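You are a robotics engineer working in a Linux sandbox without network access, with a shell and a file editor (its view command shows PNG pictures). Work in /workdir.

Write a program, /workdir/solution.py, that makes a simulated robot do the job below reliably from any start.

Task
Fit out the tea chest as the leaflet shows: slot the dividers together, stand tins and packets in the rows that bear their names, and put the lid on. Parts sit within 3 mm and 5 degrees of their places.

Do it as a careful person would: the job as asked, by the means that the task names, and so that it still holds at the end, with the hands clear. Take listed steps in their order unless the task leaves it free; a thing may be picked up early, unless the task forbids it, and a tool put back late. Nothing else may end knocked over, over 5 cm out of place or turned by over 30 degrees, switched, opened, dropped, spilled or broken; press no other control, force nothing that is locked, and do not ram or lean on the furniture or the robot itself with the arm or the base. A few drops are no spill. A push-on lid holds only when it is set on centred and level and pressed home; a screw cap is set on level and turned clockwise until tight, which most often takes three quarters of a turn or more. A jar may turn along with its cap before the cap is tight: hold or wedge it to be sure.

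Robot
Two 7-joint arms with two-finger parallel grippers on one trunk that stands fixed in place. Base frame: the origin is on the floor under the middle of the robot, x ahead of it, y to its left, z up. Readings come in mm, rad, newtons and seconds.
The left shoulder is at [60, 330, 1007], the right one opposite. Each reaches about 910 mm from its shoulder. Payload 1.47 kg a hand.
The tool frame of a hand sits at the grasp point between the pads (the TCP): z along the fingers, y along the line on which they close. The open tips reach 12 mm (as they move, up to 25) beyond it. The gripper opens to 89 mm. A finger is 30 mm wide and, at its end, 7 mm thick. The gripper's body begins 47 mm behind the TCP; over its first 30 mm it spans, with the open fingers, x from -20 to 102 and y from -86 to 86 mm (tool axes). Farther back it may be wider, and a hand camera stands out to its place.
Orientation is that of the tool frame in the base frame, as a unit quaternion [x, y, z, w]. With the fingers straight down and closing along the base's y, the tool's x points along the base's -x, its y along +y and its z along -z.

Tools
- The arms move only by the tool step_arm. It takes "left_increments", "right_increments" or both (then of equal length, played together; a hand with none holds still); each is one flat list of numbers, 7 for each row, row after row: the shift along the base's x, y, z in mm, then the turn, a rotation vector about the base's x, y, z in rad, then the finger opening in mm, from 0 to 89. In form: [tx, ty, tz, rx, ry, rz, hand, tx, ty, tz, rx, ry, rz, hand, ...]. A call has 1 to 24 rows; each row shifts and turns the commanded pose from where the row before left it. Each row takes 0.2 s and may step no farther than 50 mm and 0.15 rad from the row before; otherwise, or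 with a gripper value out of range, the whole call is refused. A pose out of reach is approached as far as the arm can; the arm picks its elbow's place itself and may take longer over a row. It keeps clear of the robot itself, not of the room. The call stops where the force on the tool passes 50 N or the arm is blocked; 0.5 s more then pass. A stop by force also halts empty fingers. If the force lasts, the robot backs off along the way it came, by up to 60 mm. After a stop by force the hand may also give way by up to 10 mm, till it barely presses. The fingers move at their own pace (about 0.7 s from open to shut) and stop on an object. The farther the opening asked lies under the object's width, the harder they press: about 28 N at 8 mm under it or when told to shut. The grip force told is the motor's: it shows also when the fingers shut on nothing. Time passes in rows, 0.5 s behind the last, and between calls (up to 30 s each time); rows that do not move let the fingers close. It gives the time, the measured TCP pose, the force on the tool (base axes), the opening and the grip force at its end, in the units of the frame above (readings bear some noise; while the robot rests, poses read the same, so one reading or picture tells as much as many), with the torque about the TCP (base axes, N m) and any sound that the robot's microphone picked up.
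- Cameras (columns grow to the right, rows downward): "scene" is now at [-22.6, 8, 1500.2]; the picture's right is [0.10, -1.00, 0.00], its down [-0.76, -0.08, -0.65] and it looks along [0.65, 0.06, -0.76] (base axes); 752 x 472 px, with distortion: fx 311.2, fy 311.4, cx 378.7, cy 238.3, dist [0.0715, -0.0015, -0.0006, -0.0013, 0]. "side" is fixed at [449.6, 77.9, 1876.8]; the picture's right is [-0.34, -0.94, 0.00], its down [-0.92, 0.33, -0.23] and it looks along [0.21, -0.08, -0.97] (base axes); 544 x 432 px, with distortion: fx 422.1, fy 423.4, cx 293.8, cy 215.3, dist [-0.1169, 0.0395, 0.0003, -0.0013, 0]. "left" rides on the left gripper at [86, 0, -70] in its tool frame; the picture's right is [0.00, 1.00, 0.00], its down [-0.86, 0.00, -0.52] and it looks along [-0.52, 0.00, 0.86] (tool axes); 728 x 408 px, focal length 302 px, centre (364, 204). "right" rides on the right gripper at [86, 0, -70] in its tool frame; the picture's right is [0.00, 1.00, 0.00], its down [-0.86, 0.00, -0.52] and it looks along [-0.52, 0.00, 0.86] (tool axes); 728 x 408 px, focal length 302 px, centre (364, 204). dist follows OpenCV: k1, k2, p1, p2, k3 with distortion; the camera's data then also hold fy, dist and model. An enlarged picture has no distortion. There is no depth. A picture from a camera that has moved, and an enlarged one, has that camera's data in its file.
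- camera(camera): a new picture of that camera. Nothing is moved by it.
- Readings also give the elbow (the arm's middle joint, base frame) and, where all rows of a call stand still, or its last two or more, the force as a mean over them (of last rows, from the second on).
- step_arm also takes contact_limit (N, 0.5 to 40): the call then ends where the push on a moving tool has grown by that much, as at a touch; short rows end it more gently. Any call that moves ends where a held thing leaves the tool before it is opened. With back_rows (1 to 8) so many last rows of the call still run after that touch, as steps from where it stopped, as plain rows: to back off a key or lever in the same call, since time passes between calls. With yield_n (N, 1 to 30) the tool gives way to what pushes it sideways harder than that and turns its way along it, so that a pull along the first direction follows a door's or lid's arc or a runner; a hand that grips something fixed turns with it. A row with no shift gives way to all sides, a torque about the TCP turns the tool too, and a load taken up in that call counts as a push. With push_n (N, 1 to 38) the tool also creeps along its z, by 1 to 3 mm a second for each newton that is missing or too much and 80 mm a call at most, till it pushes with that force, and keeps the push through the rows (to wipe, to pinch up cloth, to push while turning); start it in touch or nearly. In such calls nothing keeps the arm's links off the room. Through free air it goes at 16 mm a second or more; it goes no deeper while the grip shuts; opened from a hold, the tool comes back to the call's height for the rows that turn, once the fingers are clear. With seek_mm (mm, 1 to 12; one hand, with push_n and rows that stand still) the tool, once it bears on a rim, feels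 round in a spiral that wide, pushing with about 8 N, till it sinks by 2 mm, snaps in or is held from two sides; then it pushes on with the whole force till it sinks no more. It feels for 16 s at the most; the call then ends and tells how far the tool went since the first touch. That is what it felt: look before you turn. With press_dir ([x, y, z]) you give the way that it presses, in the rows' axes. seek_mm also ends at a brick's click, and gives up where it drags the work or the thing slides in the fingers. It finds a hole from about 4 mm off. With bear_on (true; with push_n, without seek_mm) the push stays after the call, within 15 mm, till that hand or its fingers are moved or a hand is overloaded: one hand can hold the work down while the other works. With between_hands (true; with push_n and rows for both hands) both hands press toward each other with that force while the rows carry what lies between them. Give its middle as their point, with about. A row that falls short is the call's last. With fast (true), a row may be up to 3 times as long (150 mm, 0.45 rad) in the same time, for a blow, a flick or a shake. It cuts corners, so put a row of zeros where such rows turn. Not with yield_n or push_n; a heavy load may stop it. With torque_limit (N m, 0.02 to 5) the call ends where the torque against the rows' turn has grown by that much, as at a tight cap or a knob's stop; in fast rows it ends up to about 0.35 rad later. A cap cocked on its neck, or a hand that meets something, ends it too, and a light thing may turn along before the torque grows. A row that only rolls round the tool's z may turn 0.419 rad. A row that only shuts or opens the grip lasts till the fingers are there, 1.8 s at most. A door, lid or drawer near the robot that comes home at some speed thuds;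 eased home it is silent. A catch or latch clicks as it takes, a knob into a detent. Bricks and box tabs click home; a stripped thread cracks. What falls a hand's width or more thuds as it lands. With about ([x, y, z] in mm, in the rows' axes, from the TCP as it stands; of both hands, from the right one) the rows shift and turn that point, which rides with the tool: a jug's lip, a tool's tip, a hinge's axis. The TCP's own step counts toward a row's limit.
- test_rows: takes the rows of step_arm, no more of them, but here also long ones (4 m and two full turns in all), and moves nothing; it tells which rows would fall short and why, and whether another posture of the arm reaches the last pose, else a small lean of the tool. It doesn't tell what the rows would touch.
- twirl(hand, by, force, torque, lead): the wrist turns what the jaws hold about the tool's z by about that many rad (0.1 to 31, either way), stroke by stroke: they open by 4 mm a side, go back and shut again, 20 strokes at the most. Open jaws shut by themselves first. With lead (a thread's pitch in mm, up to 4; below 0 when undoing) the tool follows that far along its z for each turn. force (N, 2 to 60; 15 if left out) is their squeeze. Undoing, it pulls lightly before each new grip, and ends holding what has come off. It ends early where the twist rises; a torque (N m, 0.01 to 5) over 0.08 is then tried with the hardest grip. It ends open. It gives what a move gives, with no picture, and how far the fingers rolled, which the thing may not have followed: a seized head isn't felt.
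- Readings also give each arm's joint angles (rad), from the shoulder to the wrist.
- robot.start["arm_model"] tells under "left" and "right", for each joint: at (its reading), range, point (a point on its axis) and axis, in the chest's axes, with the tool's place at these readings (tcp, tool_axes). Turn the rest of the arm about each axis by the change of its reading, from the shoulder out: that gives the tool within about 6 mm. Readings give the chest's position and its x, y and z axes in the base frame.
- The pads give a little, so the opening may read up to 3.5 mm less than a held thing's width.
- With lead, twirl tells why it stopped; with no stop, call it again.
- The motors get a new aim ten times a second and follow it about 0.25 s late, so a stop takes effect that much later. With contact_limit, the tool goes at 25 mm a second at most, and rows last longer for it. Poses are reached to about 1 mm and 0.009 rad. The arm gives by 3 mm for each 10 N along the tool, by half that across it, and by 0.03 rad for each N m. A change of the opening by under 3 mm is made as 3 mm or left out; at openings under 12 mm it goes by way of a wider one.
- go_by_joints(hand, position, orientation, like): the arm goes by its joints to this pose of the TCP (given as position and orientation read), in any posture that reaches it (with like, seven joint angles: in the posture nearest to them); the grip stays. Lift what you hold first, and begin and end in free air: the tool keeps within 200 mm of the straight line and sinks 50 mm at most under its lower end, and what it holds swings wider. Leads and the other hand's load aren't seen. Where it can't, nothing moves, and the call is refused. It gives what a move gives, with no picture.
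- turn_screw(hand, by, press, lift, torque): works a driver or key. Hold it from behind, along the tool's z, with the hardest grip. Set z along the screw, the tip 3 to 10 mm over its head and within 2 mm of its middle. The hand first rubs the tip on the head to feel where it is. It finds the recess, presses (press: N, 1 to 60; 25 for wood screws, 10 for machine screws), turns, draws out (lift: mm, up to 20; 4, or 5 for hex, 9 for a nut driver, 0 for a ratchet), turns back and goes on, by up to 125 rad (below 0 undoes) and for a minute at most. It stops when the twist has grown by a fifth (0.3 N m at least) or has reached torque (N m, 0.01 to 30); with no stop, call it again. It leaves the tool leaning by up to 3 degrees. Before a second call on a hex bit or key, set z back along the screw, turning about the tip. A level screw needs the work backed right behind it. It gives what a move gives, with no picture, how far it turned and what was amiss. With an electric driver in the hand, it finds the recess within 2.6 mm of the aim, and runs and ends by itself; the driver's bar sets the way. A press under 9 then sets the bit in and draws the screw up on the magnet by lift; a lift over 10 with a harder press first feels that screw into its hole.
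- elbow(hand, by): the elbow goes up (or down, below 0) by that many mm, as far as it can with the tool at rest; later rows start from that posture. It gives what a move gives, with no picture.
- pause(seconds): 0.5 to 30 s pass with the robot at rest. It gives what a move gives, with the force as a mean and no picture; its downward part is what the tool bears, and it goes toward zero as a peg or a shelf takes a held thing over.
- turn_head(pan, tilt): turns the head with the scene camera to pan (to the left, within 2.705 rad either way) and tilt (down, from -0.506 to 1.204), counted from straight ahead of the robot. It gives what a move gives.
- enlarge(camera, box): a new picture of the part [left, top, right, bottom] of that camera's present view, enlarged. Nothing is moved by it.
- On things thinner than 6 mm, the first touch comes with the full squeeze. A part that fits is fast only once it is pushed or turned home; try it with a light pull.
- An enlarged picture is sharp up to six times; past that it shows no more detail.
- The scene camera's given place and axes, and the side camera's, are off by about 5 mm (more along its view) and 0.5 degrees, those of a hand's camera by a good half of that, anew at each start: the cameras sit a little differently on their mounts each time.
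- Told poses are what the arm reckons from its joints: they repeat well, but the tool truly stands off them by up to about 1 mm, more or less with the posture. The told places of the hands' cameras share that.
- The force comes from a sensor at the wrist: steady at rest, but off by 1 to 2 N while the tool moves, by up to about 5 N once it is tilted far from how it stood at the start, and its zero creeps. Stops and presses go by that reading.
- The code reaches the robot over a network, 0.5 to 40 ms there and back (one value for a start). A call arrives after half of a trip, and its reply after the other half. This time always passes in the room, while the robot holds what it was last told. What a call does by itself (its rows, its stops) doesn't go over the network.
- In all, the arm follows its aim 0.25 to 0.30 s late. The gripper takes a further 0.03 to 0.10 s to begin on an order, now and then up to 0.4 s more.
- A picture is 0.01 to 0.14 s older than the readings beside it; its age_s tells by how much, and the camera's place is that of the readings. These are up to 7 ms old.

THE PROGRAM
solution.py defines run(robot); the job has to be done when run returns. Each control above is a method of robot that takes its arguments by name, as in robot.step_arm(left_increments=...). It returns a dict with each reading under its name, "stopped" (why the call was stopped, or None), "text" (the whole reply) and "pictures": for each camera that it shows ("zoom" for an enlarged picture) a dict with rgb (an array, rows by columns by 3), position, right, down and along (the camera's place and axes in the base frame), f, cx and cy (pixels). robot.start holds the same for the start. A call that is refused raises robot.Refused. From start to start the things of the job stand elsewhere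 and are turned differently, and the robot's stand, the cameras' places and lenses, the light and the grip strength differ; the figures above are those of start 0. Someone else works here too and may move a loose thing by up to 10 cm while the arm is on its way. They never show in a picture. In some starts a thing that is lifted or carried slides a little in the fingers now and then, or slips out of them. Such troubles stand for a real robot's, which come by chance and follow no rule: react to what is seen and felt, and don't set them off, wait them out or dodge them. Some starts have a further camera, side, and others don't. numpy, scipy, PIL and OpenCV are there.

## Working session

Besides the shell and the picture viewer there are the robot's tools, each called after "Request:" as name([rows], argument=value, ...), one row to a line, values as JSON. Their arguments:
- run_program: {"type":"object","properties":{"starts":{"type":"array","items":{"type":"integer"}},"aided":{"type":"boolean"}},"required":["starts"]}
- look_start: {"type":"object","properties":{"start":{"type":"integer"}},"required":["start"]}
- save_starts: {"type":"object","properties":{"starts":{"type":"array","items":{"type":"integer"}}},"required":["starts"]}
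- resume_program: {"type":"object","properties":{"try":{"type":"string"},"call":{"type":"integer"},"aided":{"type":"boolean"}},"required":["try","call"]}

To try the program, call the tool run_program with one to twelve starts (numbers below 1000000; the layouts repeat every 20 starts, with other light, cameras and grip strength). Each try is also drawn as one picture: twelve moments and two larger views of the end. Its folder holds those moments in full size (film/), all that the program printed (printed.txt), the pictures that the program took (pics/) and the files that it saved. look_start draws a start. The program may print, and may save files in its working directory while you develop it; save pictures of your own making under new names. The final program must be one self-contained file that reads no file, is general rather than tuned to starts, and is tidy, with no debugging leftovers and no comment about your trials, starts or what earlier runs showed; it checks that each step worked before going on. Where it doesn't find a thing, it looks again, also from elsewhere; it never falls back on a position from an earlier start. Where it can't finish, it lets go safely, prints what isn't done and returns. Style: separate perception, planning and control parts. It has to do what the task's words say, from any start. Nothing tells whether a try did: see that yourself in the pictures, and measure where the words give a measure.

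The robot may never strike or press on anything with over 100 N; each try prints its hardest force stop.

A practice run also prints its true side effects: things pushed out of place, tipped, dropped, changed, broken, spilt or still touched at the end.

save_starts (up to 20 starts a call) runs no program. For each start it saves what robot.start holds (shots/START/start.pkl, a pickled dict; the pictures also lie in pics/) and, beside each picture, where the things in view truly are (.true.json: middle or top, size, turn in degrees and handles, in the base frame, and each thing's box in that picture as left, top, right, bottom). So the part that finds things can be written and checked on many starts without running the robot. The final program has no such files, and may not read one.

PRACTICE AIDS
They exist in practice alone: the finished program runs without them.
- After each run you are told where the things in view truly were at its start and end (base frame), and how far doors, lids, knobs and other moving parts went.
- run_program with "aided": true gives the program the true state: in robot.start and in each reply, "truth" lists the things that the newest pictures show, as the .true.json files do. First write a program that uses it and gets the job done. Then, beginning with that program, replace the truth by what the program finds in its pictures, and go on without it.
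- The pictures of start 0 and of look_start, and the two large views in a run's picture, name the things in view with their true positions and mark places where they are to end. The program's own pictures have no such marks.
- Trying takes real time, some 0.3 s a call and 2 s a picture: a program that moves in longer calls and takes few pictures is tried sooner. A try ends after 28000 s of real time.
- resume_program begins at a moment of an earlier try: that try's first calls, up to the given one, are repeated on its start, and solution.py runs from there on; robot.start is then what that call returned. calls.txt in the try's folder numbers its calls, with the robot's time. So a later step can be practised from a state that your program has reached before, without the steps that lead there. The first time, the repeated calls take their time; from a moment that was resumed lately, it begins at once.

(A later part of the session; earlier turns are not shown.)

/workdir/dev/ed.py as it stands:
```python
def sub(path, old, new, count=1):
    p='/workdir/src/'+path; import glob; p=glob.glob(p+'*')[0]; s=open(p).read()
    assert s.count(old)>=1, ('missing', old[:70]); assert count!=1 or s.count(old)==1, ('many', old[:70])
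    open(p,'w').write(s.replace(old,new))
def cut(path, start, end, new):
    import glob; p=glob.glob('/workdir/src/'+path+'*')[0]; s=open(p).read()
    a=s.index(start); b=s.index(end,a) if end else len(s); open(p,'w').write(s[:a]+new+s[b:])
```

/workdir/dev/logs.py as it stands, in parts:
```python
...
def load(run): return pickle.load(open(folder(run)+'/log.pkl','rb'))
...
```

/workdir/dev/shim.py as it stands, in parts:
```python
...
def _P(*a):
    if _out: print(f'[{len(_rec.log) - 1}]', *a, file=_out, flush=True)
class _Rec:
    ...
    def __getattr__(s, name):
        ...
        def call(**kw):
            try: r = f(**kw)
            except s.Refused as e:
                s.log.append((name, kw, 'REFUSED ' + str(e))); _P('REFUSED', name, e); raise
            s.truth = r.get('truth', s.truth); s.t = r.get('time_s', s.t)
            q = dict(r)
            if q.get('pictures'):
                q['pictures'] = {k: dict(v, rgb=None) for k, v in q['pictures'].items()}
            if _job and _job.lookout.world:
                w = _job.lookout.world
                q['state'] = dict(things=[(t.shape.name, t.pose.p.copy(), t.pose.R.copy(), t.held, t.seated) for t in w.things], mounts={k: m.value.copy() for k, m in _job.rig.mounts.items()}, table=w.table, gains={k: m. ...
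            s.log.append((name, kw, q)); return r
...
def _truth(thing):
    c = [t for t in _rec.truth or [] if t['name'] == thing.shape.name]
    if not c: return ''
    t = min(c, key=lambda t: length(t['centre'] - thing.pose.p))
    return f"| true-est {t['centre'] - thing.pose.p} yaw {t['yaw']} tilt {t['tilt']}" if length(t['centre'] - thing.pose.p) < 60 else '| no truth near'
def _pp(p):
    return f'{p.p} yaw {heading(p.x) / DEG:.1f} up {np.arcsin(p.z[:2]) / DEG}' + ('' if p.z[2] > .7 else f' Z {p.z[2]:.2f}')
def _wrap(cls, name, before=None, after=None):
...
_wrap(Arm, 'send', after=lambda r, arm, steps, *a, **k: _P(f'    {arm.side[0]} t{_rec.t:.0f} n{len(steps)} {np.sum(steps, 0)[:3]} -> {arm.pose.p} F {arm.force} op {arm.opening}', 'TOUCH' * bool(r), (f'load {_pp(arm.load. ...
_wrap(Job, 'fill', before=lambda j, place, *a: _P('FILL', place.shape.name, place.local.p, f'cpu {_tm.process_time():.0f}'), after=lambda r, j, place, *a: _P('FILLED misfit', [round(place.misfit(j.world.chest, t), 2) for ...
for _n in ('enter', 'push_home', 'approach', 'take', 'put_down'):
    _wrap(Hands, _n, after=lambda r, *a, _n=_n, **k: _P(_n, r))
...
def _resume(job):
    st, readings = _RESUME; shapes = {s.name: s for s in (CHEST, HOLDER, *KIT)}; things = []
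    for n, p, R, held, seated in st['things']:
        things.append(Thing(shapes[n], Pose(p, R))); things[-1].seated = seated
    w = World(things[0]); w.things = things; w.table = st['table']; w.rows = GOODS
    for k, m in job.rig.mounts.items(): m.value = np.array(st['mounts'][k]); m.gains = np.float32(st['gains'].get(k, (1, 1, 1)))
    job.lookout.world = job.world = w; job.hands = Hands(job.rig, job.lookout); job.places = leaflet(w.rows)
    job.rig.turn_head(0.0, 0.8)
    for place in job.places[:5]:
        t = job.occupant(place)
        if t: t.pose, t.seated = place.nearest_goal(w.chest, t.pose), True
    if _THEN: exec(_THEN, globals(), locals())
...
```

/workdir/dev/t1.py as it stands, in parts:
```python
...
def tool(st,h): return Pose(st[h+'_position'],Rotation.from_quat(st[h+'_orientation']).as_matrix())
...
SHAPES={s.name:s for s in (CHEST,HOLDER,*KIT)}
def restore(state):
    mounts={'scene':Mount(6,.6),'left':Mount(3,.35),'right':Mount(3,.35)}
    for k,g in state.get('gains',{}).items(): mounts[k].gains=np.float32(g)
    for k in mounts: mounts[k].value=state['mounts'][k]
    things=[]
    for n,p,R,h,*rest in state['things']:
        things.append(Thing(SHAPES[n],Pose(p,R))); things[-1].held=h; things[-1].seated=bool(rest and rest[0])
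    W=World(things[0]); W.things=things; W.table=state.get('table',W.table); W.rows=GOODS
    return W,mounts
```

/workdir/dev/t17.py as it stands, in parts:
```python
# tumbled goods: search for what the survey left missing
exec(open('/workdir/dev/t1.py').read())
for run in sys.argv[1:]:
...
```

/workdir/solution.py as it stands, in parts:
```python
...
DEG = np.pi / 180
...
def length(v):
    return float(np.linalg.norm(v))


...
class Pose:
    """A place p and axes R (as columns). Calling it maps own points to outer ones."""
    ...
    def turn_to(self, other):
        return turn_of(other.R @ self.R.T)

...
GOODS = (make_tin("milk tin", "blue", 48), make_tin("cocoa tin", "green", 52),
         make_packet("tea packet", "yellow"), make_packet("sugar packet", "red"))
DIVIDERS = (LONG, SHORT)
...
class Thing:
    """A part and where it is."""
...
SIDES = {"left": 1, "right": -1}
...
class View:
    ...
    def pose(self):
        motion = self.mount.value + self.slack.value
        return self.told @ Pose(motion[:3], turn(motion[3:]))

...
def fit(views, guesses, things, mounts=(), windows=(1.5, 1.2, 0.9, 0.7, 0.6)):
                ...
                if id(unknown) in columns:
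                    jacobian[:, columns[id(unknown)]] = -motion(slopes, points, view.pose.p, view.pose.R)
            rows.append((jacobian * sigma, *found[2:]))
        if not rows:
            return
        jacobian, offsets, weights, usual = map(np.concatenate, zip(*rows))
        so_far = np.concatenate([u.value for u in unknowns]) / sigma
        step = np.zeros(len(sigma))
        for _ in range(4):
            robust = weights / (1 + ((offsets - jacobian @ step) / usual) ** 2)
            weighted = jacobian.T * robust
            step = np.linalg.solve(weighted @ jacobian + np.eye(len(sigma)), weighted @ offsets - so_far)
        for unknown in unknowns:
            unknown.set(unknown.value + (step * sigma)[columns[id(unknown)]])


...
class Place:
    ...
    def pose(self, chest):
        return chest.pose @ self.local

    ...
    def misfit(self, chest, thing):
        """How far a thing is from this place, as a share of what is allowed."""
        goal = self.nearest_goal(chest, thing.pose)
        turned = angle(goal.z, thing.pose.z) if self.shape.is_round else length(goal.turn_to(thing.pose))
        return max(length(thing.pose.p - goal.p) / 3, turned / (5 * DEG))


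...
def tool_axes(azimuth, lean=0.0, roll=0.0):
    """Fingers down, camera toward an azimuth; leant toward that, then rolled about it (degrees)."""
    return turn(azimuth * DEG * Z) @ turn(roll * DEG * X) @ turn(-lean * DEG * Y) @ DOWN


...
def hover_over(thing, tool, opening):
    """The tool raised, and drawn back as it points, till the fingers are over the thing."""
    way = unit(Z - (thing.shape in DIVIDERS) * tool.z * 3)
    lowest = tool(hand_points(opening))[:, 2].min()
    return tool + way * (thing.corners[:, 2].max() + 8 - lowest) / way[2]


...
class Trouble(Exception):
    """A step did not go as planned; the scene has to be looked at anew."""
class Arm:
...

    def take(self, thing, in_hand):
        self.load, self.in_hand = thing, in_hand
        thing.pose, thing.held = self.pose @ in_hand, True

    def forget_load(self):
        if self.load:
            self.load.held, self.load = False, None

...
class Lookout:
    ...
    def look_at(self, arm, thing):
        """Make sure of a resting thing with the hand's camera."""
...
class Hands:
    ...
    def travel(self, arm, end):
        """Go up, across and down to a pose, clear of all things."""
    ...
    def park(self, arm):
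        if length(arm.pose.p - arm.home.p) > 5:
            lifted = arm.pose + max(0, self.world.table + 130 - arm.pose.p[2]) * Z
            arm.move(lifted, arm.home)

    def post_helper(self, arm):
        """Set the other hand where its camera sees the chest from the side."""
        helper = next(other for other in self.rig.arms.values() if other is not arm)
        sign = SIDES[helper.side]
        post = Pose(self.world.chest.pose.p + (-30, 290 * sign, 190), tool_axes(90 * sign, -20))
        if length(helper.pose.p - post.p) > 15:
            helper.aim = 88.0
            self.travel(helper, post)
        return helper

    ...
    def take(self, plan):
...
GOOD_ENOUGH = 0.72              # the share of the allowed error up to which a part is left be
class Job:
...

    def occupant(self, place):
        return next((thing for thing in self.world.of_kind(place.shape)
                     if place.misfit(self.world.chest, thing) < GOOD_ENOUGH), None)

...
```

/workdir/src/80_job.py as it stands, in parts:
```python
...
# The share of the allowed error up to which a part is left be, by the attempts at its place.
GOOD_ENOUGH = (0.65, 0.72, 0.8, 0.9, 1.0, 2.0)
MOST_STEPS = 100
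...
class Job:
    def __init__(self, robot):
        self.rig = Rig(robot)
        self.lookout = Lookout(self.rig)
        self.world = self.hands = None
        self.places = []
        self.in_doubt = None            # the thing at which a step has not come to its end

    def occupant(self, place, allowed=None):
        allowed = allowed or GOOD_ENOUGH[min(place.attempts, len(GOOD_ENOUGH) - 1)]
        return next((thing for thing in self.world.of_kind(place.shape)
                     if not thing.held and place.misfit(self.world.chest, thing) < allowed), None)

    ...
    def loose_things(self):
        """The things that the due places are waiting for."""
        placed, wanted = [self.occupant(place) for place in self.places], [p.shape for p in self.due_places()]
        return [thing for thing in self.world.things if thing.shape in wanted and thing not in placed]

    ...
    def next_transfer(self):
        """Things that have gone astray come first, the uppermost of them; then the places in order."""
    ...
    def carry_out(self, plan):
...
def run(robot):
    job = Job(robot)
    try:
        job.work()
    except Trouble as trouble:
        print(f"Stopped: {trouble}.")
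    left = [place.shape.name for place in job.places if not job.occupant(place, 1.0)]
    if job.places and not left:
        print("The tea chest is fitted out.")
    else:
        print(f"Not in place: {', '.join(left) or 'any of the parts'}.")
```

```bash
cd /workdir; python3 - <<'E'
import sys; sys.path.insert(0,'dev')
from ed import *
sub('80', "GOOD_ENOUGH = (0.65, 0.72, 0.8, 0.9, 1.0, 2.0)", "GOOD_ENOUGH = (0.65, 0.72, 0.8, 0.9, 1.0)")
sub('80', '''    def occupant(self, place, allowed=None):
        allowed = allowed or GOOD_ENOUGH''', '''    def occupant(self, place):
        allowed = GOOD_ENOUGH''')
sub('80', "job.occupant(place, 1.0)", "job.occupant(place)")
cut('80', '        for _ in range(4):\n            plan = self.next_transfer()', '        self.in_doubt = None\n\n    def carry_out', '''        for tries_left in (3, 2, 1, 0):
            plan = self.next_transfer()
            self.in_doubt = plan.thing
            fits = self.hands.approach(plan)
            if plan.thing not in self.loose_things():
                break
            if fits or not tries_left:
                self.carry_out(plan)
                break
''')
cut('70', '    def post_helper', '    def take(', '''    def post(self, arm):
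        """Where a hand's camera sees the chest from the side."""
        sign = SIDES[arm.side]
        return Pose(self.world.chest.pose.p + (-30, 290 * sign, 190), tool_axes(90 * sign, -20))

    def at_post(self, arm):
        return length(arm.pose.p - self.post(arm).p) < 15

    def post_helper(self, arm):
        helper = self.rig.other(arm)
        if not self.at_post(helper):
            helper.aim = 88.0
            self.travel(helper, self.post(helper))
        return helper

    def approach(self, plan):
        """Hover over a thing and look at it. Tells whether the plan still fits."""
        arm, planned = self.rig.arms[plan.side], plan.tool
        other = self.rig.other(arm)
        if not other.load and not (plan.thing.shape in DIVIDERS and self.at_post(other)):
            self.park(other)
        arm.aim = float(plan.opening)
        self.travel(arm, hover_over(plan.thing, planned, plan.opening))
        self.lookout.look_at(arm, plan.thing)
        return length(plan.tool.p - planned.p) < 3 and length(planned.turn_to(plan.tool)) < 5 * DEG

''')
s=open('dev/shim.py').read()
a=s.index("_wrap(Job, 'fill'"); b=s.index("for _n in")
s=s[:a]+'''_wrap(Job, 'next_transfer', after=lambda r, j: _P('PLAN', r.thing.shape.name, _pp(r.thing.pose), r.side, f'cost {r.cost:.0f} w {r.grasp.width} op {r.opening} toolz {r.tool.z * 100} ->', 'place' if r.place else 'rescue', _pp(r.goal), f'cpu {_tm.process_time():.0f}'))
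_wrap(Job, 'carry_out', after=lambda r, j, plan: _P('FILLED', plan.thing.shape.name, 'misfit', round(min(place.misfit(j.world.chest, plan.thing) for place in j.places if place.shape is plan.thing.shape), 2)))
_wrap(World, 'find', before=lambda w, *a, **k: setattr(w, '_n', len(w.things)), after=lambda r, w, views, shape, any_way_up: [_P('FOUND', t.shape.name, _pp(t.pose), _truth(t)) for t in w.things[w._n:] if any_way_up])
'''+s[b:]
s=s.replace("('enter', 'push_home', 'approach', 'take', 'put_down')","('enter', 'push_home', 'approach', 'put_down')")
s=s.replace("gains={k: m.gains.tolist() for k, m in _job.rig.mounts.items()})","gains={k: m.gains.tolist() for k, m in _job.rig.mounts.items()}, homes=[(t.shape.name, t.pose.p.tolist(), t.pose.R.tolist()) for t in w.homes])")
s=s.replace("w.rows = GOODS\n","w.rows = GOODS; w.homes = [Thing(shapes[n], Pose(p, R)) for n, p, R in st['homes']]\n")
open('dev/shim.py','w').write(s)
s=open('rs').read().replace("gains=st.get('gains',{}))","gains=st.get('gains',{}),homes=st.get('homes',[]))"); open('rs','w').write(s)
s=open('dev/t1.py').read().replace("W.rows=GOODS\n","W.rows=GOODS; W.homes=[Thing(SHAPES[n],Pose(p,R)) for n,p,R in state.get('homes',[])]\n"); open('dev/t1.py','w').write(s)
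open('dev/e6.py','w').write('''
# ---- experiment: let things go in mid carry ----
_CHANCE = dict(goods=PG, divider=PD, lid=PL); _rnd = []; _drops = {}
_travel = Hands.travel
def _dropping_travel(self, arm, end):
    if not _rnd: _rnd.append(np.random.default_rng(int(abs(self.rig.mounts['scene'].value[0]) * 1e4)))
    rnd = _rnd[0]; t = arm.load
    kind = t and ('goods' if t.shape in GOODS else 'divider' if t.shape in DIVIDERS else 'lid')
    if t and _drops.get(kind, 0) < dict(goods=5, divider=3, lid=2)[kind] and length(end.p - arm.pose.p) > 120 and rnd.random() < _CHANCE[kind]:
        _drops[kind] = _drops.get(kind, 0) + 1
        send = arm.send
        def cut(steps, touch=None):
            del arm.send
            k = min(int(rnd.uniform(4, max(5, min(len(steps), LATE)))), len(steps) - 1, 21)
            rows = [float(v) for i, s in enumerate(steps[:k + 2]) for v in (*s, arm.aim if i < k else arm.width + 14)]
            self.rig.call('step_arm', **{arm.side + '_increments': rows}); arm.aim = arm.width + 14.
            arm.forget_load(); _P('DROPPED', t.shape.name, 'row', k, 'of', len(steps), arm.pose.p)
            raise Trouble('dropped on purpose')
        arm.send = cut
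    _travel(self, arm, end)
Hands.travel = _dropping_travel
''')
open('mkd','w').write('''#!/bin/bash
# mkd goods divider lid latest_row : build with induced drops
cd /workdir; ./mk; sed "s/PG/$1/; s/PD/$2/; s/PL/$3/; s/LATE/$4/" dev/e6.py >> solution.py; python3 -c "import solution"
''')
E
chmod +x mkd; ./mkd 0.4 0 0 22; cat dev/t17.py | head -40
```

```text
2147 solution.py
# tumbled goods: search for what the survey left missing
exec(open('/workdir/dev/t1.py').read())
for run in sys.argv[1:]:
    S=Shots(run); notes=open(folder(run)+'/notes.txt').read().split('\n')
    for c in [int(l[1:l.index(']')]) for l in notes if l.endswith('DATA')]:
        cs=[k for k in sorted(S.at) if c-3<k<c+11]
        if len(cs)<7: continue
        W,m=restore(S.log[c+1][2]['state']); vs=[mkview(S[k],m) for k in cs]
        if '109' in run:
            S0=[mkview(S[k],m) for k in sorted(S.at) if k<=20][-5:]; W0=World(Thing(CHEST,W.chest.pose)); W0.calibrate(S0)
        truth={}
        for k in cs:
            for t in S.log[k][2]['truth']: truth[(t['name'],*np.round(np.array(t['centre'])/12))]=t
        truth=S.log[cs[-1]][2]['truth']
        if '108' in run:
            for t in W.things:
                if t.shape in DIVIDERS:
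                    pl=min([p for p in leaflet(GOODS) if p.shape is t.shape],key=lambda p:length(p.local.p[:2]+(669,40)-t.pose.p[:2])); t.pose=pl.pose(W.chest)
        for t in list(W.things):
            if t.shape in GOODS and any(u is not t and length(u.pose.p-t.pose.p)<9 for u in W.things): W.things.remove(t)
        if '109' in run:
            lid=W.of_kind(LID)[0]; lid.pose=level_pose((769,352,728))
            for t in W.things[1:]: W.track(vs[:3],W.resting_guess(t,3,1))
        W.align(vs[3:])
        moved=[t for t in W.things if t.shape in GOODS and (abs(heading(t.pose.x))>.1 or W.score(vs,t)<.55)]
        for t in moved: W.things.remove(t)
        n=len(W.things); t0=time.process_time(); want=len(W.missing())
        for sh in GOODS: W.find(vs,sh,True)
        print(run,c,'wanted',want,'left',[s.name for s in W.missing()],f'{time.process_time()-t0:.0f}s')
        for t in W.things[n:]:
            tr=min([u for u in truth if u['name']==t.shape.name],key=lambda u:length(u['centre']-t.pose.p))
            e=tr['centre']-t.pose.p; tilt=angle(t.pose.z,Z)/DEG
            print('    ',t.shape.name[:5],f'{W.score(vs,t):.2f}',t.pose.p.round(0),'err',e.round(0),f'tilt {tilt:.0f}/{tr["tilt"]}','BAD'*bool(length(e)>3.5 or abs(tilt-tr['tilt'])>6),flush=True)
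        for u in truth:
            if u['name'] in [s.name for s in GOODS] and min([length(u['centre']-t.pose.p) for t in W.things if t.shape.name==u['name']]+[99])>10: print('     not found',u['name'],u['centre'],u['tilt'])
```

Request:
run_program(starts=[111,112,113], aided=true)

```text
start 111: the program ran to its end; ended at 1923 s after 1414 calls; force stops 0; side effects: none; picture: runs/014_start111/film.png
truly, at the start (base frame, mm): milk tin middle [769.0, -160.0, 752.0], turned -90.0 degrees; milk tin middle [684.0, -312.0, 752.0], turned -90.0 degrees; milk tin middle [599.0, -160.0, 752.0], turned -90.0 degrees; cocoa tin middle [769.0, -236.0, 754.0], turned -90.0 degrees; cocoa tin middle [684.0, -388.0, 754.0], turned -90.0 degrees; cocoa tin middle [599.0, -236.0, 754.0], turned -90.0 degrees; tea packet middle [769.0, -312.0, 753.0], turned -90.0 degrees; tea packet middle [684.0, -160.0, 753.0], turned -90.0 degrees; tea packet middle [599.0, -312.0, 753.0], turned -90.0 degrees; sugar packet middle [769.0, -388.0, 753.0], turned -90.0 degrees; sugar packet middle [684.0, -236.0, 753.0], turned -90.0 degrees; sugar packet middle [599.0, -388.0, 753.0], turned -90.0 degrees; long divider middle [819.0, 40.0, 742.0], turned -90.0 degrees; long divider middle [859.0, 40.0, 742.0], turned -90.0 degrees; short divider middle [558.0, 345.0, 742.0], turned -90.0 degrees; short divider middle [594.0, 345.0, 742.0], turned -90.0 degrees
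truly, at the end (base frame, mm): milk tin middle [769.0, -160.0, 751.0], turned -90.0 degrees; milk tin middle [684.0, -312.0, 752.0], turned -90.0 degrees; milk tin middle [598.0, -158.0, 752.0], turned 134.0 degrees; cocoa tin middle [769.0, -236.0, 754.0], turned -90.0 degrees; cocoa tin middle [684.0, -388.0, 754.0], turned -90.0 degrees; cocoa tin middle [599.0, -236.0, 754.0], turned -90.0 degrees; tea packet middle [769.0, -312.0, 753.0], turned -90.0 degrees; tea packet middle [684.0, -160.0, 753.0], turned -90.0 degrees; tea packet middle [599.0, -312.0, 753.0], turned -90.0 degrees; sugar packet middle [769.0, -388.0, 753.0], turned -90.0 degrees; sugar packet middle [684.0, -236.0, 753.0], turned -90.0 degrees; sugar packet middle [599.0, -388.0, 753.0], turned -90.0 degrees; long divider middle [636.0, 39.0, 750.0], turned -90.0 degrees; long divider middle [702.0, 39.0, 750.0], turned -90.0 degrees; short divider middle [669.0, 40.0, 750.0], turned 180.0 degrees; short divider middle [669.0, -27.0, 750.0], turned -180.0 degrees
Looking again: dropped on purpose.
Looking again: dropped on purpose.
Looking again: the left arm stopped: stopped in row 19 (left hand): the arm was blocked; the commanded pose is now the measured one.
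Looking again: dropped on purpose.
Looking again: dropped on purpose.
Looking again: dropped on purpose.
solution.py:2100: RuntimeWarning: invalid value encountered in arcsin
  return f'{p.p} yaw {heading(p.x) / DEG:.1f} up {np.arcsin(p.z[:2]) / DEG}' + ('' if p.z[2] > .7 else f' Z {p.z[2]:.2f}')
Looking again: the milk tin is not where it was.
Looking again: the fingers met something at the milk tin.
Not in place: milk tin, milk tin, milk tin, cocoa tin, cocoa tin, cocoa tin, tea packet, tea packet, tea packet, sugar packet, sugar packet, sugar packet, lid.
calls 1415 pics 296 cpu 246 sim 1923.3

start 112: the program ran to its end; ended at 1042 s after 690 calls; force stops 0; side effects: none; picture: runs/014_start112/film.png
truly, at the start (base frame, mm): milk tin middle [769.0, -160.0, 752.0], turned -90.0 degrees; milk tin middle [684.0, -312.0, 752.0], turned -90.0 degrees; milk tin middle [599.0, -160.0, 752.0], turned -90.0 degrees; cocoa tin middle [769.0, -236.0, 754.0], turned -90.0 degrees; cocoa tin middle [684.0, -388.0, 754.0], turned -90.0 degrees; cocoa tin middle [599.0, -236.0, 754.0], turned -90.0 degrees; tea packet middle [769.0, -312.0, 753.0], turned -90.0 degrees; tea packet middle [684.0, -160.0, 753.0], turned -90.0 degrees; tea packet middle [599.0, -312.0, 753.0], turned -90.0 degrees; sugar packet middle [769.0, -388.0, 753.0], turned -90.0 degrees; sugar packet middle [684.0, -236.0, 753.0], turned -90.0 degrees; sugar packet middle [599.0, -388.0, 753.0], turned -90.0 degrees; long divider middle [819.0, 40.0, 742.0], turned -90.0 degrees; long divider middle [859.0, 40.0, 742.0], turned -90.0 degrees; short divider middle [558.0, 345.0, 742.0], turned -90.0 degrees; short divider middle [594.0, 345.0, 742.0], turned -90.0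 degrees
truly, at the end (base frame, mm): milk tin middle [604.0, 139.0, 760.0], turned -89.0 degrees; milk tin middle [670.0, 139.0, 760.0], turned -89.0 degrees; milk tin middle [736.0, 138.0, 760.0], turned -90.0 degrees; cocoa tin middle [737.0, 73.0, 762.0], turned -90.0 degrees; cocoa tin middle [671.0, 73.0, 762.0], turned -90.0 degrees; cocoa tin middle [604.0, 73.0, 762.0], turned -90.0 degrees; tea packet middle [603.0, 7.0, 761.0], turned -90.0 degrees; tea packet middle [736.0, 7.0, 761.0], turned -90.0 degrees; tea packet middle [670.0, 8.0, 761.0], turned -90.0 degrees; sugar packet middle [604.0, -59.0, 761.0], turned -90.0 degrees; sugar packet middle [736.0, -59.0, 761.0], turned -90.0 degrees; sugar packet middle [669.0, -59.0, 761.0], turned -90.0 degrees; long divider middle [637.0, 40.0, 750.0], turned -90.0 degrees; long divider middle [703.0, 40.0, 750.0], turned -90.0 degrees; short divider middle [669.0, 40.0, 750.0], turned 180.0 degrees; short divider middle [670.0, -26.0, 750.0], turned -180.0 degrees
Looking again: dropped on purpose.
Looking again: dropped on purpose.
Looking again: the cocoa tin slipped out of the fingers.
Looking again: dropped on purpose.
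solution.py:2100: RuntimeWarning: invalid value encountered in arcsin
  return f'{p.p} yaw {heading(p.x) / DEG:.1f} up {np.arcsin(p.z[:2]) / DEG}' + ('' if p.z[2] > .7 else f' Z {p.z[2]:.2f}')
Looking again: the cocoa tin slipped out of the fingers.
Looking again: dropped on purpose.
Looking again: dropped on purpose.
The tea chest is fitted out.
calls 691 pics 176 cpu 243 sim 1042.1

start 113: the program ran to its end; ended at 923 s after 612 calls; force stops 0; side effects: none; picture: runs/014_start113/film.png
truly, at the start (base frame, mm): milk tin middle [769.0, -160.0, 752.0], turned -90.0 degrees; milk tin middle [684.0, -312.0, 752.0], turned -90.0 degrees; milk tin middle [599.0, -160.0, 752.0], turned -90.0 degrees; cocoa tin middle [769.0, -236.0, 754.0], turned -90.0 degrees; cocoa tin middle [684.0, -388.0, 754.0], turned -90.0 degrees; cocoa tin middle [599.0, -236.0, 754.0], turned -90.0 degrees; tea packet middle [769.0, -312.0, 753.0], turned -90.0 degrees; tea packet middle [684.0, -160.0, 753.0], turned -90.0 degrees; tea packet middle [599.0, -312.0, 753.0], turned -90.0 degrees; sugar packet middle [769.0, -388.0, 753.0], turned -90.0 degrees; sugar packet middle [684.0, -236.0, 753.0], turned -90.0 degrees; sugar packet middle [599.0, -388.0, 753.0], turned -90.0 degrees; long divider middle [819.0, 40.0, 742.0], turned -90.0 degrees; long divider middle [859.0, 40.0, 742.0], turned -90.0 degrees; short divider middle [558.0, 345.0, 742.0], turned -90.0 degrees; short divider middle [594.0, 345.0, 742.0], turned -90.0 degrees
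truly, at the end (base frame, mm): milk tin middle [670.0, 139.0, 760.0], turned -87.0 degrees; milk tin middle [604.0, 139.0, 760.0], turned -89.0 degrees; milk tin middle [736.0, 139.0, 760.0], turned -88.0 degrees; cocoa tin middle [736.0, 74.0, 762.0], turned -92.0 degrees; cocoa tin middle [604.0, 73.0, 762.0], turned -90.0 degrees; cocoa tin middle [670.0, 72.0, 762.0], turned -90.0 degrees; tea packet middle [736.0, 8.0, 761.0], turned -90.0 degrees; tea packet middle [670.0, 7.0, 761.0], turned -90.0 degrees; tea packet middle [605.0, 7.0, 761.0], turned -90.0 degrees; sugar packet middle [603.0, -59.0, 761.0], turned -90.0 degrees; sugar packet middle [735.0, -59.0, 761.0], turned -90.0 degrees; sugar packet middle [670.0, -60.0, 761.0], turned -90.0 degrees; long divider middle [637.0, 40.0, 750.0], turned -90.0 degrees; long divider middle [703.0, 39.0, 750.0], turned -90.0 degrees; short divider middle [670.0, 39.0, 750.0], turned 180.0 degrees; short divider middle [670.0, -27.0, 750.0], turned 180.0 degrees
Looking again: dropped on purpose.
Looking again: dropped on purpose.
Looking again: dropped on purpose.
Looking again: dropped on purpose.
Looking again: the lid slipped out of the fingers.
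The tea chest is fitted out.
calls 613 pics 148 cpu 238 sim 923.4
```

```bash
cd /workdir; for r in 111 112 113; do echo == $r; grep -E "PLAN|DROPPED|TROUBLE|FOUND|FILLED|SURVEYED" runs/014_start$r/notes.txt | sed 's/true-est//; s/  */ /g; s/\[ /[/g' | cut -c1-210 | awk '/DROPPED|TROUBLE/{p=6} p>0{print; p--}' | head -48; done
```

```text
== 111
[264] DROPPED milk tin row 14 of 17 [725.7 116.7 827.8]
[264] TROUBLE dropped on purpose
[282] FOUND milk tin [734.8 68.6 759.1] yaw 98.4 up [81.6 8.3] Z -0.03 | [-0.8 0.4 -0.1] yaw -81.0 tilt 90
[282] SURVEYED missing [] cpu 59
[282] PLAN milk tin [734.8 68.6 759.1] yaw 98.4 up [81.6 8.3] Z -0.03 left cost 209 w 48.0 op 65 toolz [2.7 -35.9 -93.3] -> rescue [598.1 -160.9 751.5] yaw -150.0 up [-30. 60.] Z -0.00 cpu 59
[289] DROPPED milk tin row 19 of 22 [588.2 -166.6 814.9]
[289] TROUBLE dropped on purpose
[290] TROUBLE the left arm stopped: stopped in row 19 (left hand): the arm was blocked; the commanded pose is now the measured one
[308] FOUND milk tin [574.4 -174.7 752.2] yaw -148.8 up [-31.2 58.8] Z -0.01 | [1.6 -0.3 -0.2] yaw 30.0 tilt 90
[308] SURVEYED missing [] cpu 74
[308] PLAN milk tin [574.4 -174.7 752.2] yaw -148.8 up [-31.2 58.8] Z -0.01 right cost 31 w 47.0 op 64 toolz [42.9 -43.8 -79. ] -> rescue [598.1 -160.9 752. ] yaw 100.0 up [0. 0.] cpu 74
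[310] PLAN milk tin [574.5 -173.7 752.1] yaw 30.4 up [-30.6 59.4] Z -0.00 right cost 29 w 47.0 op 64 toolz [40.1 -44.9 -79.8] -> rescue [598.1 -160.9 752. ] yaw -40.0 up [0. 0.] cpu 75
[321] FILLED milk tin misfit 99.48
[329] DROPPED milk tin row 10 of 17 [685.9 31.4 828.4]
[329] TROUBLE dropped on purpose
[347] FOUND milk tin [664.7 5. 759.9] yaw 175.9 up [4.1 85.6] Z -0.03 | [0.3 -0. 0.1] yaw 176.0 tilt 90
[347] SURVEYED missing [] cpu 90
[347] PLAN milk tin [664.7 5. 759.9] yaw 175.9 up [4.1 85.6] Z -0.03 right cost 184 w 48.0 op 65 toolz [-0.1 -2.6 -100. ] -> rescue [598.1 -160.9 751.5] yaw -60.0 up [-60. -30.] Z 0.00 cpu 91
[354] DROPPED milk tin row 4 of 38 [659.1 -9.5 832. ]
[354] TROUBLE dropped on purpose
[372] FOUND milk tin [675.9 2.5 759.9] yaw 179.9 up [0.1 89. ] Z -0.02 | [1.1 -0.5 -0.9] yaw 0.0 tilt 90
[372] SURVEYED missing [] cpu 105
[372] PLAN milk tin [675.9 2.5 759.9] yaw 179.9 up [0.1 89. ] Z -0.02 right cost 184 w 48.0 op 65 toolz [-0. -1.7 -100. ] -> rescue [598.1 -160.9 751.5] yaw -60.0 up [-60. -30.] Z -0.00 cpu 106
[384] FILLED milk tin misfit 98.8
[384] PLAN milk tin [596. -158.2 750.3] yaw -60.5 up [-60.4 -29.4] Z -0.04 right cost 165 w 48.0 op 65 toolz [3.8 2.2 -99.9] -> rescue [598.1 -160.9 751.5] yaw -60.0 up [-60. -30.] Z 0.00 cpu 108
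[409] DROPPED milk tin row 6 of 16 [747.8 -47.7 831. ]
[409] TROUBLE dropped on purpose
[427] FOUND milk tin [732. -63.2 760.4] yaw -92.2 up [-87.8 2.2] Z 0.01 | [2. 0.2 -0.4] yaw -92.0 tilt 90
[427] SURVEYED missing [] cpu 125
[427] PLAN milk tin [732. -63.2 760.4] yaw -92.2 up [-87.8 2.2] Z 0.01 right cost 216 w 48.0 op 65 toolz [0.1 15.7 -98.8] -> rescue [768.5 -161.3 751.5] yaw -120.0 up [-60. 30.] Z -0.00 cpu 126
[439] FILLED milk tin misfit 100.09
[439] PLAN milk tin [767.6 -160.5 749.3] yaw -120.0 up [-60. 30.] Z -0.01 right cost 173 w 47.0 op 58 toolz [22.7 6.7 -97.2] -> rescue [768.5 -161.3 751.5] yaw -90.0 up [nan -0.] Z 0.00 cpu 128
[463] TROUBLE the milk tin is not where it was
[481] FOUND milk tin [767.6 -147.8 751.8] yaw -90.1 up [-88.4 0.1] Z -0.03 | [1.4 0.8 0.2] yaw -90.0 tilt 90
[481] SURVEYED missing [] cpu 144
[481] PLAN milk tin [767.6 -147.8 751.8] yaw -90.1 up [-88.4 0.1] Z -0.03 right cost 172 w 47.0 op 64 toolz [18.3 -17.4 -96.7] -> rescue [768.5 -161.3 751.5] yaw -90.0 up [nan 0.] Z 0.00 cpu 144
[493] FILLED milk tin misfit 99.77
[493] PLAN milk tin [768.6 -159.7 753.4] yaw -89.3 up [-86.9 -0.2] Z -0.05 right cost 161 w 47.0 op 53 toolz [21. 0.1 -97.8] -> rescue [768.5 -161.3 751.5] yaw -90.0 up [nan 0.] Z 0.00 cpu 145
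[698] TROUBLE the fingers met something at the milk tin
[716] FOUND milk tin [767. -169.2 752. ] yaw -90.5 up [-88.8 0.5] Z -0.02 | [2. 1.2 0. ] yaw -90.0 tilt 90
[716] SURVEYED missing [] cpu 182
[716] PLAN milk tin [767. -169.2 752. ] yaw -90.5 up [-88.8 0.5] Z -0.02 right cost 178 w 48.0 op 65 toolz [2. 45.6 -89. ] -> rescue [768.5 -161.3 751.5] yaw -90.0 up [-90. 0.] Z -0.00 cpu 183
[728] FILLED milk tin misfit 100.55
[728] PLAN milk tin [767.1 -162.1 749.7] yaw -89.6 up [-89.4 -0.4] Z 0.01 right cost 177 w 48.0 op 65 toolz [-1. 45.4 -89.1] -> rescue [768.5 -161.3 751.5] yaw -90.0 up [-90. 0.] Z -0.00 cpu 184
== 112
[278] DROPPED milk tin row 4 of 16 [744.1 -90.8 829. ]
[278] TROUBLE dropped on purpose
[296] FOUND milk tin [760.8 -141.1 751.9] yaw -102.9 up [0. 0.] | [0.2 0.1 0.1] yaw -84.0 tilt 0
[296] SURVEYED missing [] cpu 62
[296] PLAN milk tin [684.5 -312.5 751.9] yaw 0.0 up [0. 0.] right cost 12 w 47.0 op 64 toolz [25. 6.7 -96.6] -> place [669.7 138.8 759.8] yaw -0.1 up [-0. -0.] cpu 62
[312] FILLED milk tin misfit 0.21
[312] PLAN milk tin [760.8 -141.1 751.9] yaw -102.9 up [0. 0.] right cost 16 w 47.0 op 64 toolz [7.7 -7.1 -99.5] -> place [604.1 138.8 760.1] yaw -0.1 up [-0. -0.] cpu 64
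[349] DROPPED cocoa tin row 14 of 16 [668.9 73.3 828.6]
[349] TROUBLE dropped on purpose
[367] FOUND cocoa tin [675. 75.1 771.4] yaw 166.7 up [10. 49.4] Z 0.63 | [1. -1.1 -1.4] yaw -43.0 tilt 51
[367] SURVEYED missing [] cpu 82
[367] PLAN cocoa tin [675. 75.1 771.4] yaw 166.7 up [10. 49.4] Z 0.63 left cost 49 w 47.0 op 53 toolz [-1.1 -42.3 -90.6] -> rescue [599.1 -160.3 753.9] yaw 100.0 up [0. 0.] cpu 84
[369] PLAN cocoa tin [675. 75.2 771.8] yaw 21.1 up [10.2 49.5] Z 0.62 left cost 61 w 47.0 op 64 toolz [15.3 -33.6 -92.9] -> rescue [599.1 -160.3 753.9] yaw -20.0 up [0. 0.] cpu 87
[376] TROUBLE the cocoa tin slipped out of the fingers
[394] FOUND cocoa tin [603.8 -255.1 751.7] yaw 60.2 up [60.2 -29.8] Z -0.02 | [-0.8 1.1 0.3] yaw 60.0 tilt 90
[394] FOUND tea packet [692.8 -161.2 752.9] yaw 12.1 up [0. 0.] | [0.2 0.2 0.1] yaw -78.0 tilt 0
[394] SURVEYED missing [] cpu 122
[394] PLAN cocoa tin [603.8 -255.1 751.7] yaw 60.2 up [60.2 -29.8] Z -0.02 right cost 155 w 52.0 op 69 toolz [-2.2 1.2 -100. ] -> rescue [684.5 -312.5 751.4] yaw -90.0 up [-90. -0.] Z 0.00 cpu 123
[407] FILLED cocoa tin misfit 128.22
[414] DROPPED cocoa tin row 4 of 22 [650.5 -296.6 852.5]
[414] TROUBLE dropped on purpose
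[432] FOUND cocoa tin [655.8 -319.9 751.7] yaw -86.9 up [-86.6 -3.1] Z -0.02 | [1.2 -0.1 0.3] yaw -87.0 tilt 90
[432] SURVEYED missing [] cpu 140
[432] PLAN cocoa tin [655.8 -319.9 751.7] yaw -86.9 up [-86.6 -3.1] Z -0.02 right cost 157 w 47.0 op 58 toolz [3.3 -17.1 -98.5] -> rescue [684.5 -312.5 751.4] yaw -90.0 up [nan 0.] Z 0.00 cpu 141
[434] PLAN cocoa tin [658. -319.5 754.2] yaw -86.7 up [-85.8 -3.3] Z -0.05 right cost 157 w 47.0 op 58 toolz [5.5 -16.9 -98.4] -> rescue [684.5 -312.5 751.4] yaw -90.0 up [nan 0.] Z 0.00 cpu 142
[445] FILLED cocoa tin misfit 128.63
[485] TROUBLE the cocoa tin slipped out of the fingers
[503] FOUND cocoa tin [608.5 -163.9 753.9] yaw 0.0 up [0. 0.] | [0.5 0.9 0.1] yaw 157.0 tilt 0
[503] SURVEYED missing [] cpu 164
[503] PLAN cocoa tin [608.5 -163.9 753.9] yaw 0.0 up [0. 0.] right cost 1 w 47.0 op 64 toolz [10.5 0. -99.5] -> place [603.4 72.7 761.9] yaw -0.1 up [-0. -0.] cpu 164
[505] PLAN cocoa tin [608.4 -163.2 753.9] yaw -113.1 up [0. 0.] right cost 8 w 47.0 op 64 toolz [-4.1 -9.6 -99.5] -> place [603.4 72.7 761.9] yaw -0.1 up [-0. -0.] cpu 164
[519] FILLED cocoa tin misfit 0.15
[567] DROPPED sugar packet row 4 of 11 [703.1 -168.5 827.7]
[567] TROUBLE dropped on purpose
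[585] FOUND sugar packet [691.5 -202.7 752.9] yaw 0.5 up [0. 0.] | [0.5 -0.3 0.1] yaw -89.0 tilt 0
[585] SURVEYED missing [] cpu 200
[585] PLAN sugar packet [691.5 -202.7 752.9] yaw 0.5 up [0. 0.] right cost 0 w 44.0 op 61 toolz [10.5 0.1 -99.5] -> place [735.3 -59.3 761. ] yaw -0.1 up [-0. -0.] cpu 200
[592] DROPPED sugar packet row 4 of 9 [713.7 -131.9 827.5]
[592] TROUBLE dropped on purpose
[610] FOUND sugar packet [700.5 -168.6 752.9] yaw 7.6 up [0. 0.] | [-0.5 0.6 0.1] yaw -82.0 tilt 0
[610] SURVEYED missing [] cpu 227
[610] PLAN sugar packet [700.5 -168.6 752.9] yaw 7.6 up [0. 0.] right cost 0 w 44.0 op 61 toolz [10.4 1.4 -99.5] -> place [735.4 -59.2 760.9] yaw -0.1 up [-0. -0.] cpu 227
[624] FILLED sugar packet misfit 0.21
[624] PLAN sugar packet [598.8 -388.2 752.9] yaw 0.1 up [0. 0.] right cost 0 w 44.0 op 61 toolz [10.5 0. -99.5] -> place [669.9 -58.9 761.1] yaw -0.1 up [-0. -0.] cpu 229
== 113
[267] DROPPED milk tin row 16 of 17 [735.7 139. 829.2]
[267] TROUBLE dropped on purpose
[285] FOUND milk tin [738.1 139.5 769.3] yaw 170.8 up [5.3 54.1] Z 0.58 | [-0.1 -1.5 -1.3] yaw -78.0 tilt 54
[285] SURVEYED missing [] cpu 59
[285] PLAN milk tin [738.1 139.5 769.3] yaw 170.8 up [5.3 54.1] Z 0.58 left cost 39 w 47.0 op 64 toolz [-9.3 -45.7 -88.5] -> rescue [599.1 -159.2 751.9] yaw 80.0 up [0. 0.] cpu 60
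[287] PLAN milk tin [737.1 139.3 769.7] yaw -0.9 up [5.3 54. ] Z 0.58 left cost 35 w 47.0 op 64 toolz [-4.8 -46. -88.7] -> rescue [599.1 -159.2 751.9] yaw -80.0 up [0. 0.] cpu 61
[299] FILLED milk tin misfit 98.84
[393] DROPPED tea packet row 5 of 12 [712.5 -64.4 832.2]
[393] TROUBLE dropped on purpose
[411] FOUND tea packet [709.8 -70.8 788.6] yaw -0.0 up [4.1 -0. ] | [0.2 -1.2 0.4] yaw -90.0 tilt 5
[411] SURVEYED missing [] cpu 102
[411] PLAN tea packet [709.8 -70.8 788.6] yaw -0.0 up [4.1 -0. ] right cost 1 w 44.0 op 61 toolz [3.4 0. -99.9] -> place [669.8 7.8 760.9] yaw -0.1 up [-0. 0.] cpu 103
[425] FILLED tea packet misfit 0.2
[425] PLAN tea packet [768.6 -311.4 752.9] yaw -0.1 up [0. 0.] right cost 6 w 44.0 op 61 toolz [20.8 -0.1 -97.8] -> place [736.1 7.4 760.4] yaw -0.0 up [-0. 0.] cpu 105
[475] DROPPED sugar packet row 9 of 17 [639.4 -200. 826.3]
[475] TROUBLE dropped on purpose
[493] FOUND sugar packet [631.2 -235.4 752.9] yaw -3.0 up [0. 0.] | [-0.2 -0.6 0.1] yaw -93.0 tilt 0
[493] SURVEYED missing [] cpu 136
[493] PLAN sugar packet [631.2 -235.4 752.9] yaw -3.0 up [0. 0.] right cost 1 w 44.0 op 61 toolz [10.4 -0.6 -99.5] -> place [669.8 -58.3 760.8] yaw -0.1 up [0. 0.] cpu 136
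[506] FILLED sugar packet misfit 0.33
[506] PLAN sugar packet [768.5 -387.4 752.9] yaw -0.4 up [0. 0.] right cost 0 w 44.0 op 61 toolz [10.5 -0.1 -99.5] -> place [604.3 -58. 760.7] yaw -0.0 up [0. 0.] cpu 138
[512] DROPPED sugar packet row 13 of 21 [648.3 -146.7 850.7]
[512] TROUBLE dropped on purpose
[530] FOUND sugar packet [668.4 -185.1 752.9] yaw 92.3 up [0. 0.] | [-0.4 -0.9 0.1] yaw -87.0 tilt 0
[530] SURVEYED missing [] cpu 168
[530] PLAN sugar packet [668.4 -185.1 752.9] yaw 92.3 up [0. 0.] right cost 6 w 44.0 op 61 toolz [-0.4 10.4 -99.5] -> place [603.7 -58.1 761. ] yaw -0.1 up [0. 0.] cpu 168
[532] PLAN sugar packet [668.7 -185.1 752.9] yaw 2.4 up [0. 0.] right cost 0 w 44.0 op 61 toolz [10.4 0.4 -99.5] -> place [603.7 -58.1 761. ] yaw -0.1 up [0. 0.] cpu 169
[544] FILLED sugar packet misfit 0.25
[557] TROUBLE the lid slipped out of the fingers
[576] FOUND lid [770.3 353. 727.9] yaw 179.9 up [0. 0.] 
[576] SURVEYED missing [] cpu 232
[576] PLAN lid [770.3 353. 727.9] yaw 179.9 up [0. 0.] left cost 0 w 27.0 op 54 toolz [17.4 -0. -98.5] -> place [669.9 40.7 742.9] yaw 179.9 up [-0. 0.] cpu 233
[610] FILLED lid misfit 0.0
```

```bash
cd /workdir; ./nt 014_start112 368 377; ./nt 014_start112 478 486; ./nt 014_start111 288 293;  ./nt 014_start113 552 558; python3 - <<'E'
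import sys; sys.path.insert(0,'dev')
from logs import *
L=load('014_start111')
for i in (289,290,291): print(i,L[i][0],L[i][2]['left_position'],L[i][2]['left_joint angles'],L[i][2]['left_elbow'],L[i][2]['left_wrist_force'],L[i][2]['stopped'], len(L[i][1].get('left_increments',[]))//7)
E
```

```text
[368] l t471 n12 [244.9 -330.4 -154.5] -> [675.2 90.3 846.6] F [0.1 -0.5 0.5] op 53.6 
[369] track chest n1 0.62 [668.9 39.4 728.1] yaw -0.2 up [-0. -0.] d [-0.5 -0.3 0.2] [0. 0. -0.1] 
[369] track cocoa n1 0.82 [675. 75.2 771.8] yaw 166.5 up [10.2 49.5] Z 0.62 d [-0.3 -0.3 0.5] [0.2 -0.1 -0. ] | [1. -1.2 -1.8] yaw -43.0 tilt 51
[369] approach False
[369] PLAN cocoa tin [675. 75.2 771.8] yaw 21.1 up [10.2 49.5] Z 0.62 left cost 61 w 47.0 op 64 toolz [15.3 -33.6 -92.9] -> rescue [599.1 -160.3 753.9] yaw -20.0 up [0. 0.] cpu 87
[370] l t476 n4 [-5.3 -4. 8.8] -> [669.8 85.7 853.7] F [0.3 0. 0.7] op 63.6 
[371] track chest n1 0.64 [669.1 39.3 728.2] yaw -0.1 up [-0. -0.] d [0.2 -0.1 0.3] [-0. 0. 0.1] 
[371] track cocoa n1 0.80 [675.2 74.8 772.3] yaw 20.8 up [10. 50.4] Z 0.61 d [-0.4 -0.5 0.1] [-0.8 0.5 0. ] | [0.8 -0.8 -2.3] yaw -43.0 tilt 51
[371] approach True
[372] l t477 n1 [0.1 0.7 2.8] -> [669.8 87. 857.5] F [0. -0.2 0.3] op 63.6 
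[373] l t480 n11 [0.1 -0.6 -54.7] -> [669.4 85.2 801.3] F [0.1 -0.2 0.6] op 63.6 
[374] l t481 n1 [0.5 1.2 1.5] -> [670.1 86.8 803.9] F [0. -0.2 0.6] op 63.6 
[375] l t482 n1 [0. 0. 0.] -> [670. 86.8 803.8] F [-0.1 0. -0.1] op 46.8 
[376] TROUBLE the cocoa tin slipped out of the fingers
[377] l t490 n19 [-149. 581.4 202.8] -> [429.4 419.6 999.9] F [0.3 0.2 -0.4] op 32.8 
[479] r t694 n38 [0.4 1.1 0.6] -> [600.3 -161.2 809.3] F [0.1 -0.4 0. ] op 63.6 
[480] track cocoa n1 0.83 [599.2 -161.1 754.2] yaw -111.7 up [0. 0.] d [-0.6 -0.5 0.3] [-0. 0. -0.] | [0.8 -0.9 -0.2] yaw 159.0 tilt 0
[480] approach True
[481] r t695 n1 [-1. 0.5 0.2] -> [598.7 -160.6 809.3] F [-0.4 -0.5 -0.2] op 63.6 
[482] r t697 n6 [0.6 -0.1 -26.1] -> [599.8 -160.6 784. ] F [-0.2 0. -0.4] op 63.6 
[483] r t698 n1 [-0.5 -0.1 -0.8] -> [599.5 -160.7 782.3] F [-0.3 -0.1 -0.2] op 63.6 
[484] r t698 n1 [0. 0. 0.] -> [599.7 -160.7 782.6] F [0.2 0.3 0.6] op 46.8 
[485] TROUBLE the cocoa tin slipped out of the fingers
[486] r t704 n16 [-169. -287.1 172.7] -> [430.2 -419.4 1000.1] F [0.5 0.1 -0.1] op 32.8 
[288] l t361 n1 [0. 0. 0.] -> [734.3 82. 790.9] F [0.8 0. 2.3] op 48.0 
[289] DROPPED milk tin row 19 of 22 [588.2 -166.6 814.9]
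[289] TROUBLE dropped on purpose
[290] TROUBLE the left arm stopped: stopped in row 19 (left hand): the arm was blocked; the commanded pose is now the measured one
[291] l t372 n3 [-5.9 29. 7.1] -> [430.3 419.6 1000.1] F [-0.2 0.4 -0.4] op 62.4 
[293] SURVEY
[552] track lid n1 0.67 [768.1 352.3 726.8] yaw 179.9 up [0. -0.] d [-1.9 -0.3 -1.1] [0. 0. -0.1] 
[552] approach True
[553] l t810 n1 [-1.7 0.5 -1.6] -> [764.2 353. 834.3] F [-0.3 0. -0.3] op 54.1 
[554] l t811 n5 [-0.4 -0.7 -25. ] -> [763.5 352.4 809. ] F [-0.3 0.1 -0.3] op 54.1 
[555] l t812 n1 [0. 0. 0.] -> [763.4 352. 808.8] F [-0.2 -1. -0.1] op 27.7 
[556] r t816 n15 [210. 170.6 -82. ] -> [640.4 -249.6 918.6] F [0. 0.1 0.4] op 88.4 
[557] TROUBLE the lid slipped out of the fingers
[558] l t822 n11 [-327.5 85.5 118.4] -> [429.6 420.3 1000.4] F [-0.2 -0.1 -0.1] op 12.9 
289 step_arm [588.2, -166.6, 814.9] [1.147, 1.19, -0.723, 0.848, 0.389, 1.171, 1.232] [210.0, 83.2, 1078.9] [-0.2, -0.1, -0.4] None 21
290 step_arm [435.9, 391.0, 992.9] [1.044, -0.902, -0.941, 2.396, -0.785, 1.265, 0.492] [-8.9, 533.0, 1213.1] [-0.2, 0.0, 0.1] stopped in row 19 (left hand): the arm was blocked; the commanded pose is now the measured one 19
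291 step_arm [430.3, 419.6, 1000.1] [1.0, -0.932, -0.948, 2.367, -0.785, 1.309, 0.405] [-21.1, 536.2, 1205.9] [-0.6, 0.3, 0.0] None 3
```

```bash
cd /workdir; python3 - <<'E'
import sys; sys.path.insert(0,'dev')
from logs import *
L=load('014_start111')
m=L[0][2]['arm_model']['left']
for j in (m['joints'] if isinstance(m,dict) and 'joints' in m else m): print(j if not isinstance(j,dict) else {k:v for k,v in j.items() if k in('range',)})
for run in ['012_start1','012_start102','012_start103','014_start111','014_start112','014_start113']:
    L=load(run); R=[(i,r) for i,(n,k,r) in enumerate(L) if isinstance(r,dict) and 'left_elbow' in r]
    print(run,'Lelbow',max((r['left_elbow'][1],i) for i,r in R),'Relbow',min((r['right_elbow'][1],i) for i,r in R),'j5',max((abs(r['left_joint angles'][4]),i) for i,r in R),max((abs(r['right_joint angles'][4]),i) for i,r in R))
E
```

```text
at
range
point
axis
slides
tcp
tool_axes
012_start1 Lelbow (449.9, 0) Relbow (-527.0, 0) j5 (0.614, 73) (0.71, 1)
012_start102 Lelbow (364.1, 478) Relbow (-416.0, 343) j5 (0.668, 78) (0.719, 315)
012_start103 Lelbow (366.9, 13) Relbow (-415.0, 334) j5 (0.639, 79) (0.693, 307)
014_start111 Lelbow (536.2, 291) Relbow (-518.9, 410) j5 (0.785, 291) (2.539, 319)
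014_start112 Lelbow (520.2, 377) Relbow (-483.1, 0) j5 (0.73, 377) (0.869, 458)
014_start113 Lelbow (410.1, 612) Relbow (-496.8, 0) j5 (0.716, 293) (0.569, 489)
```

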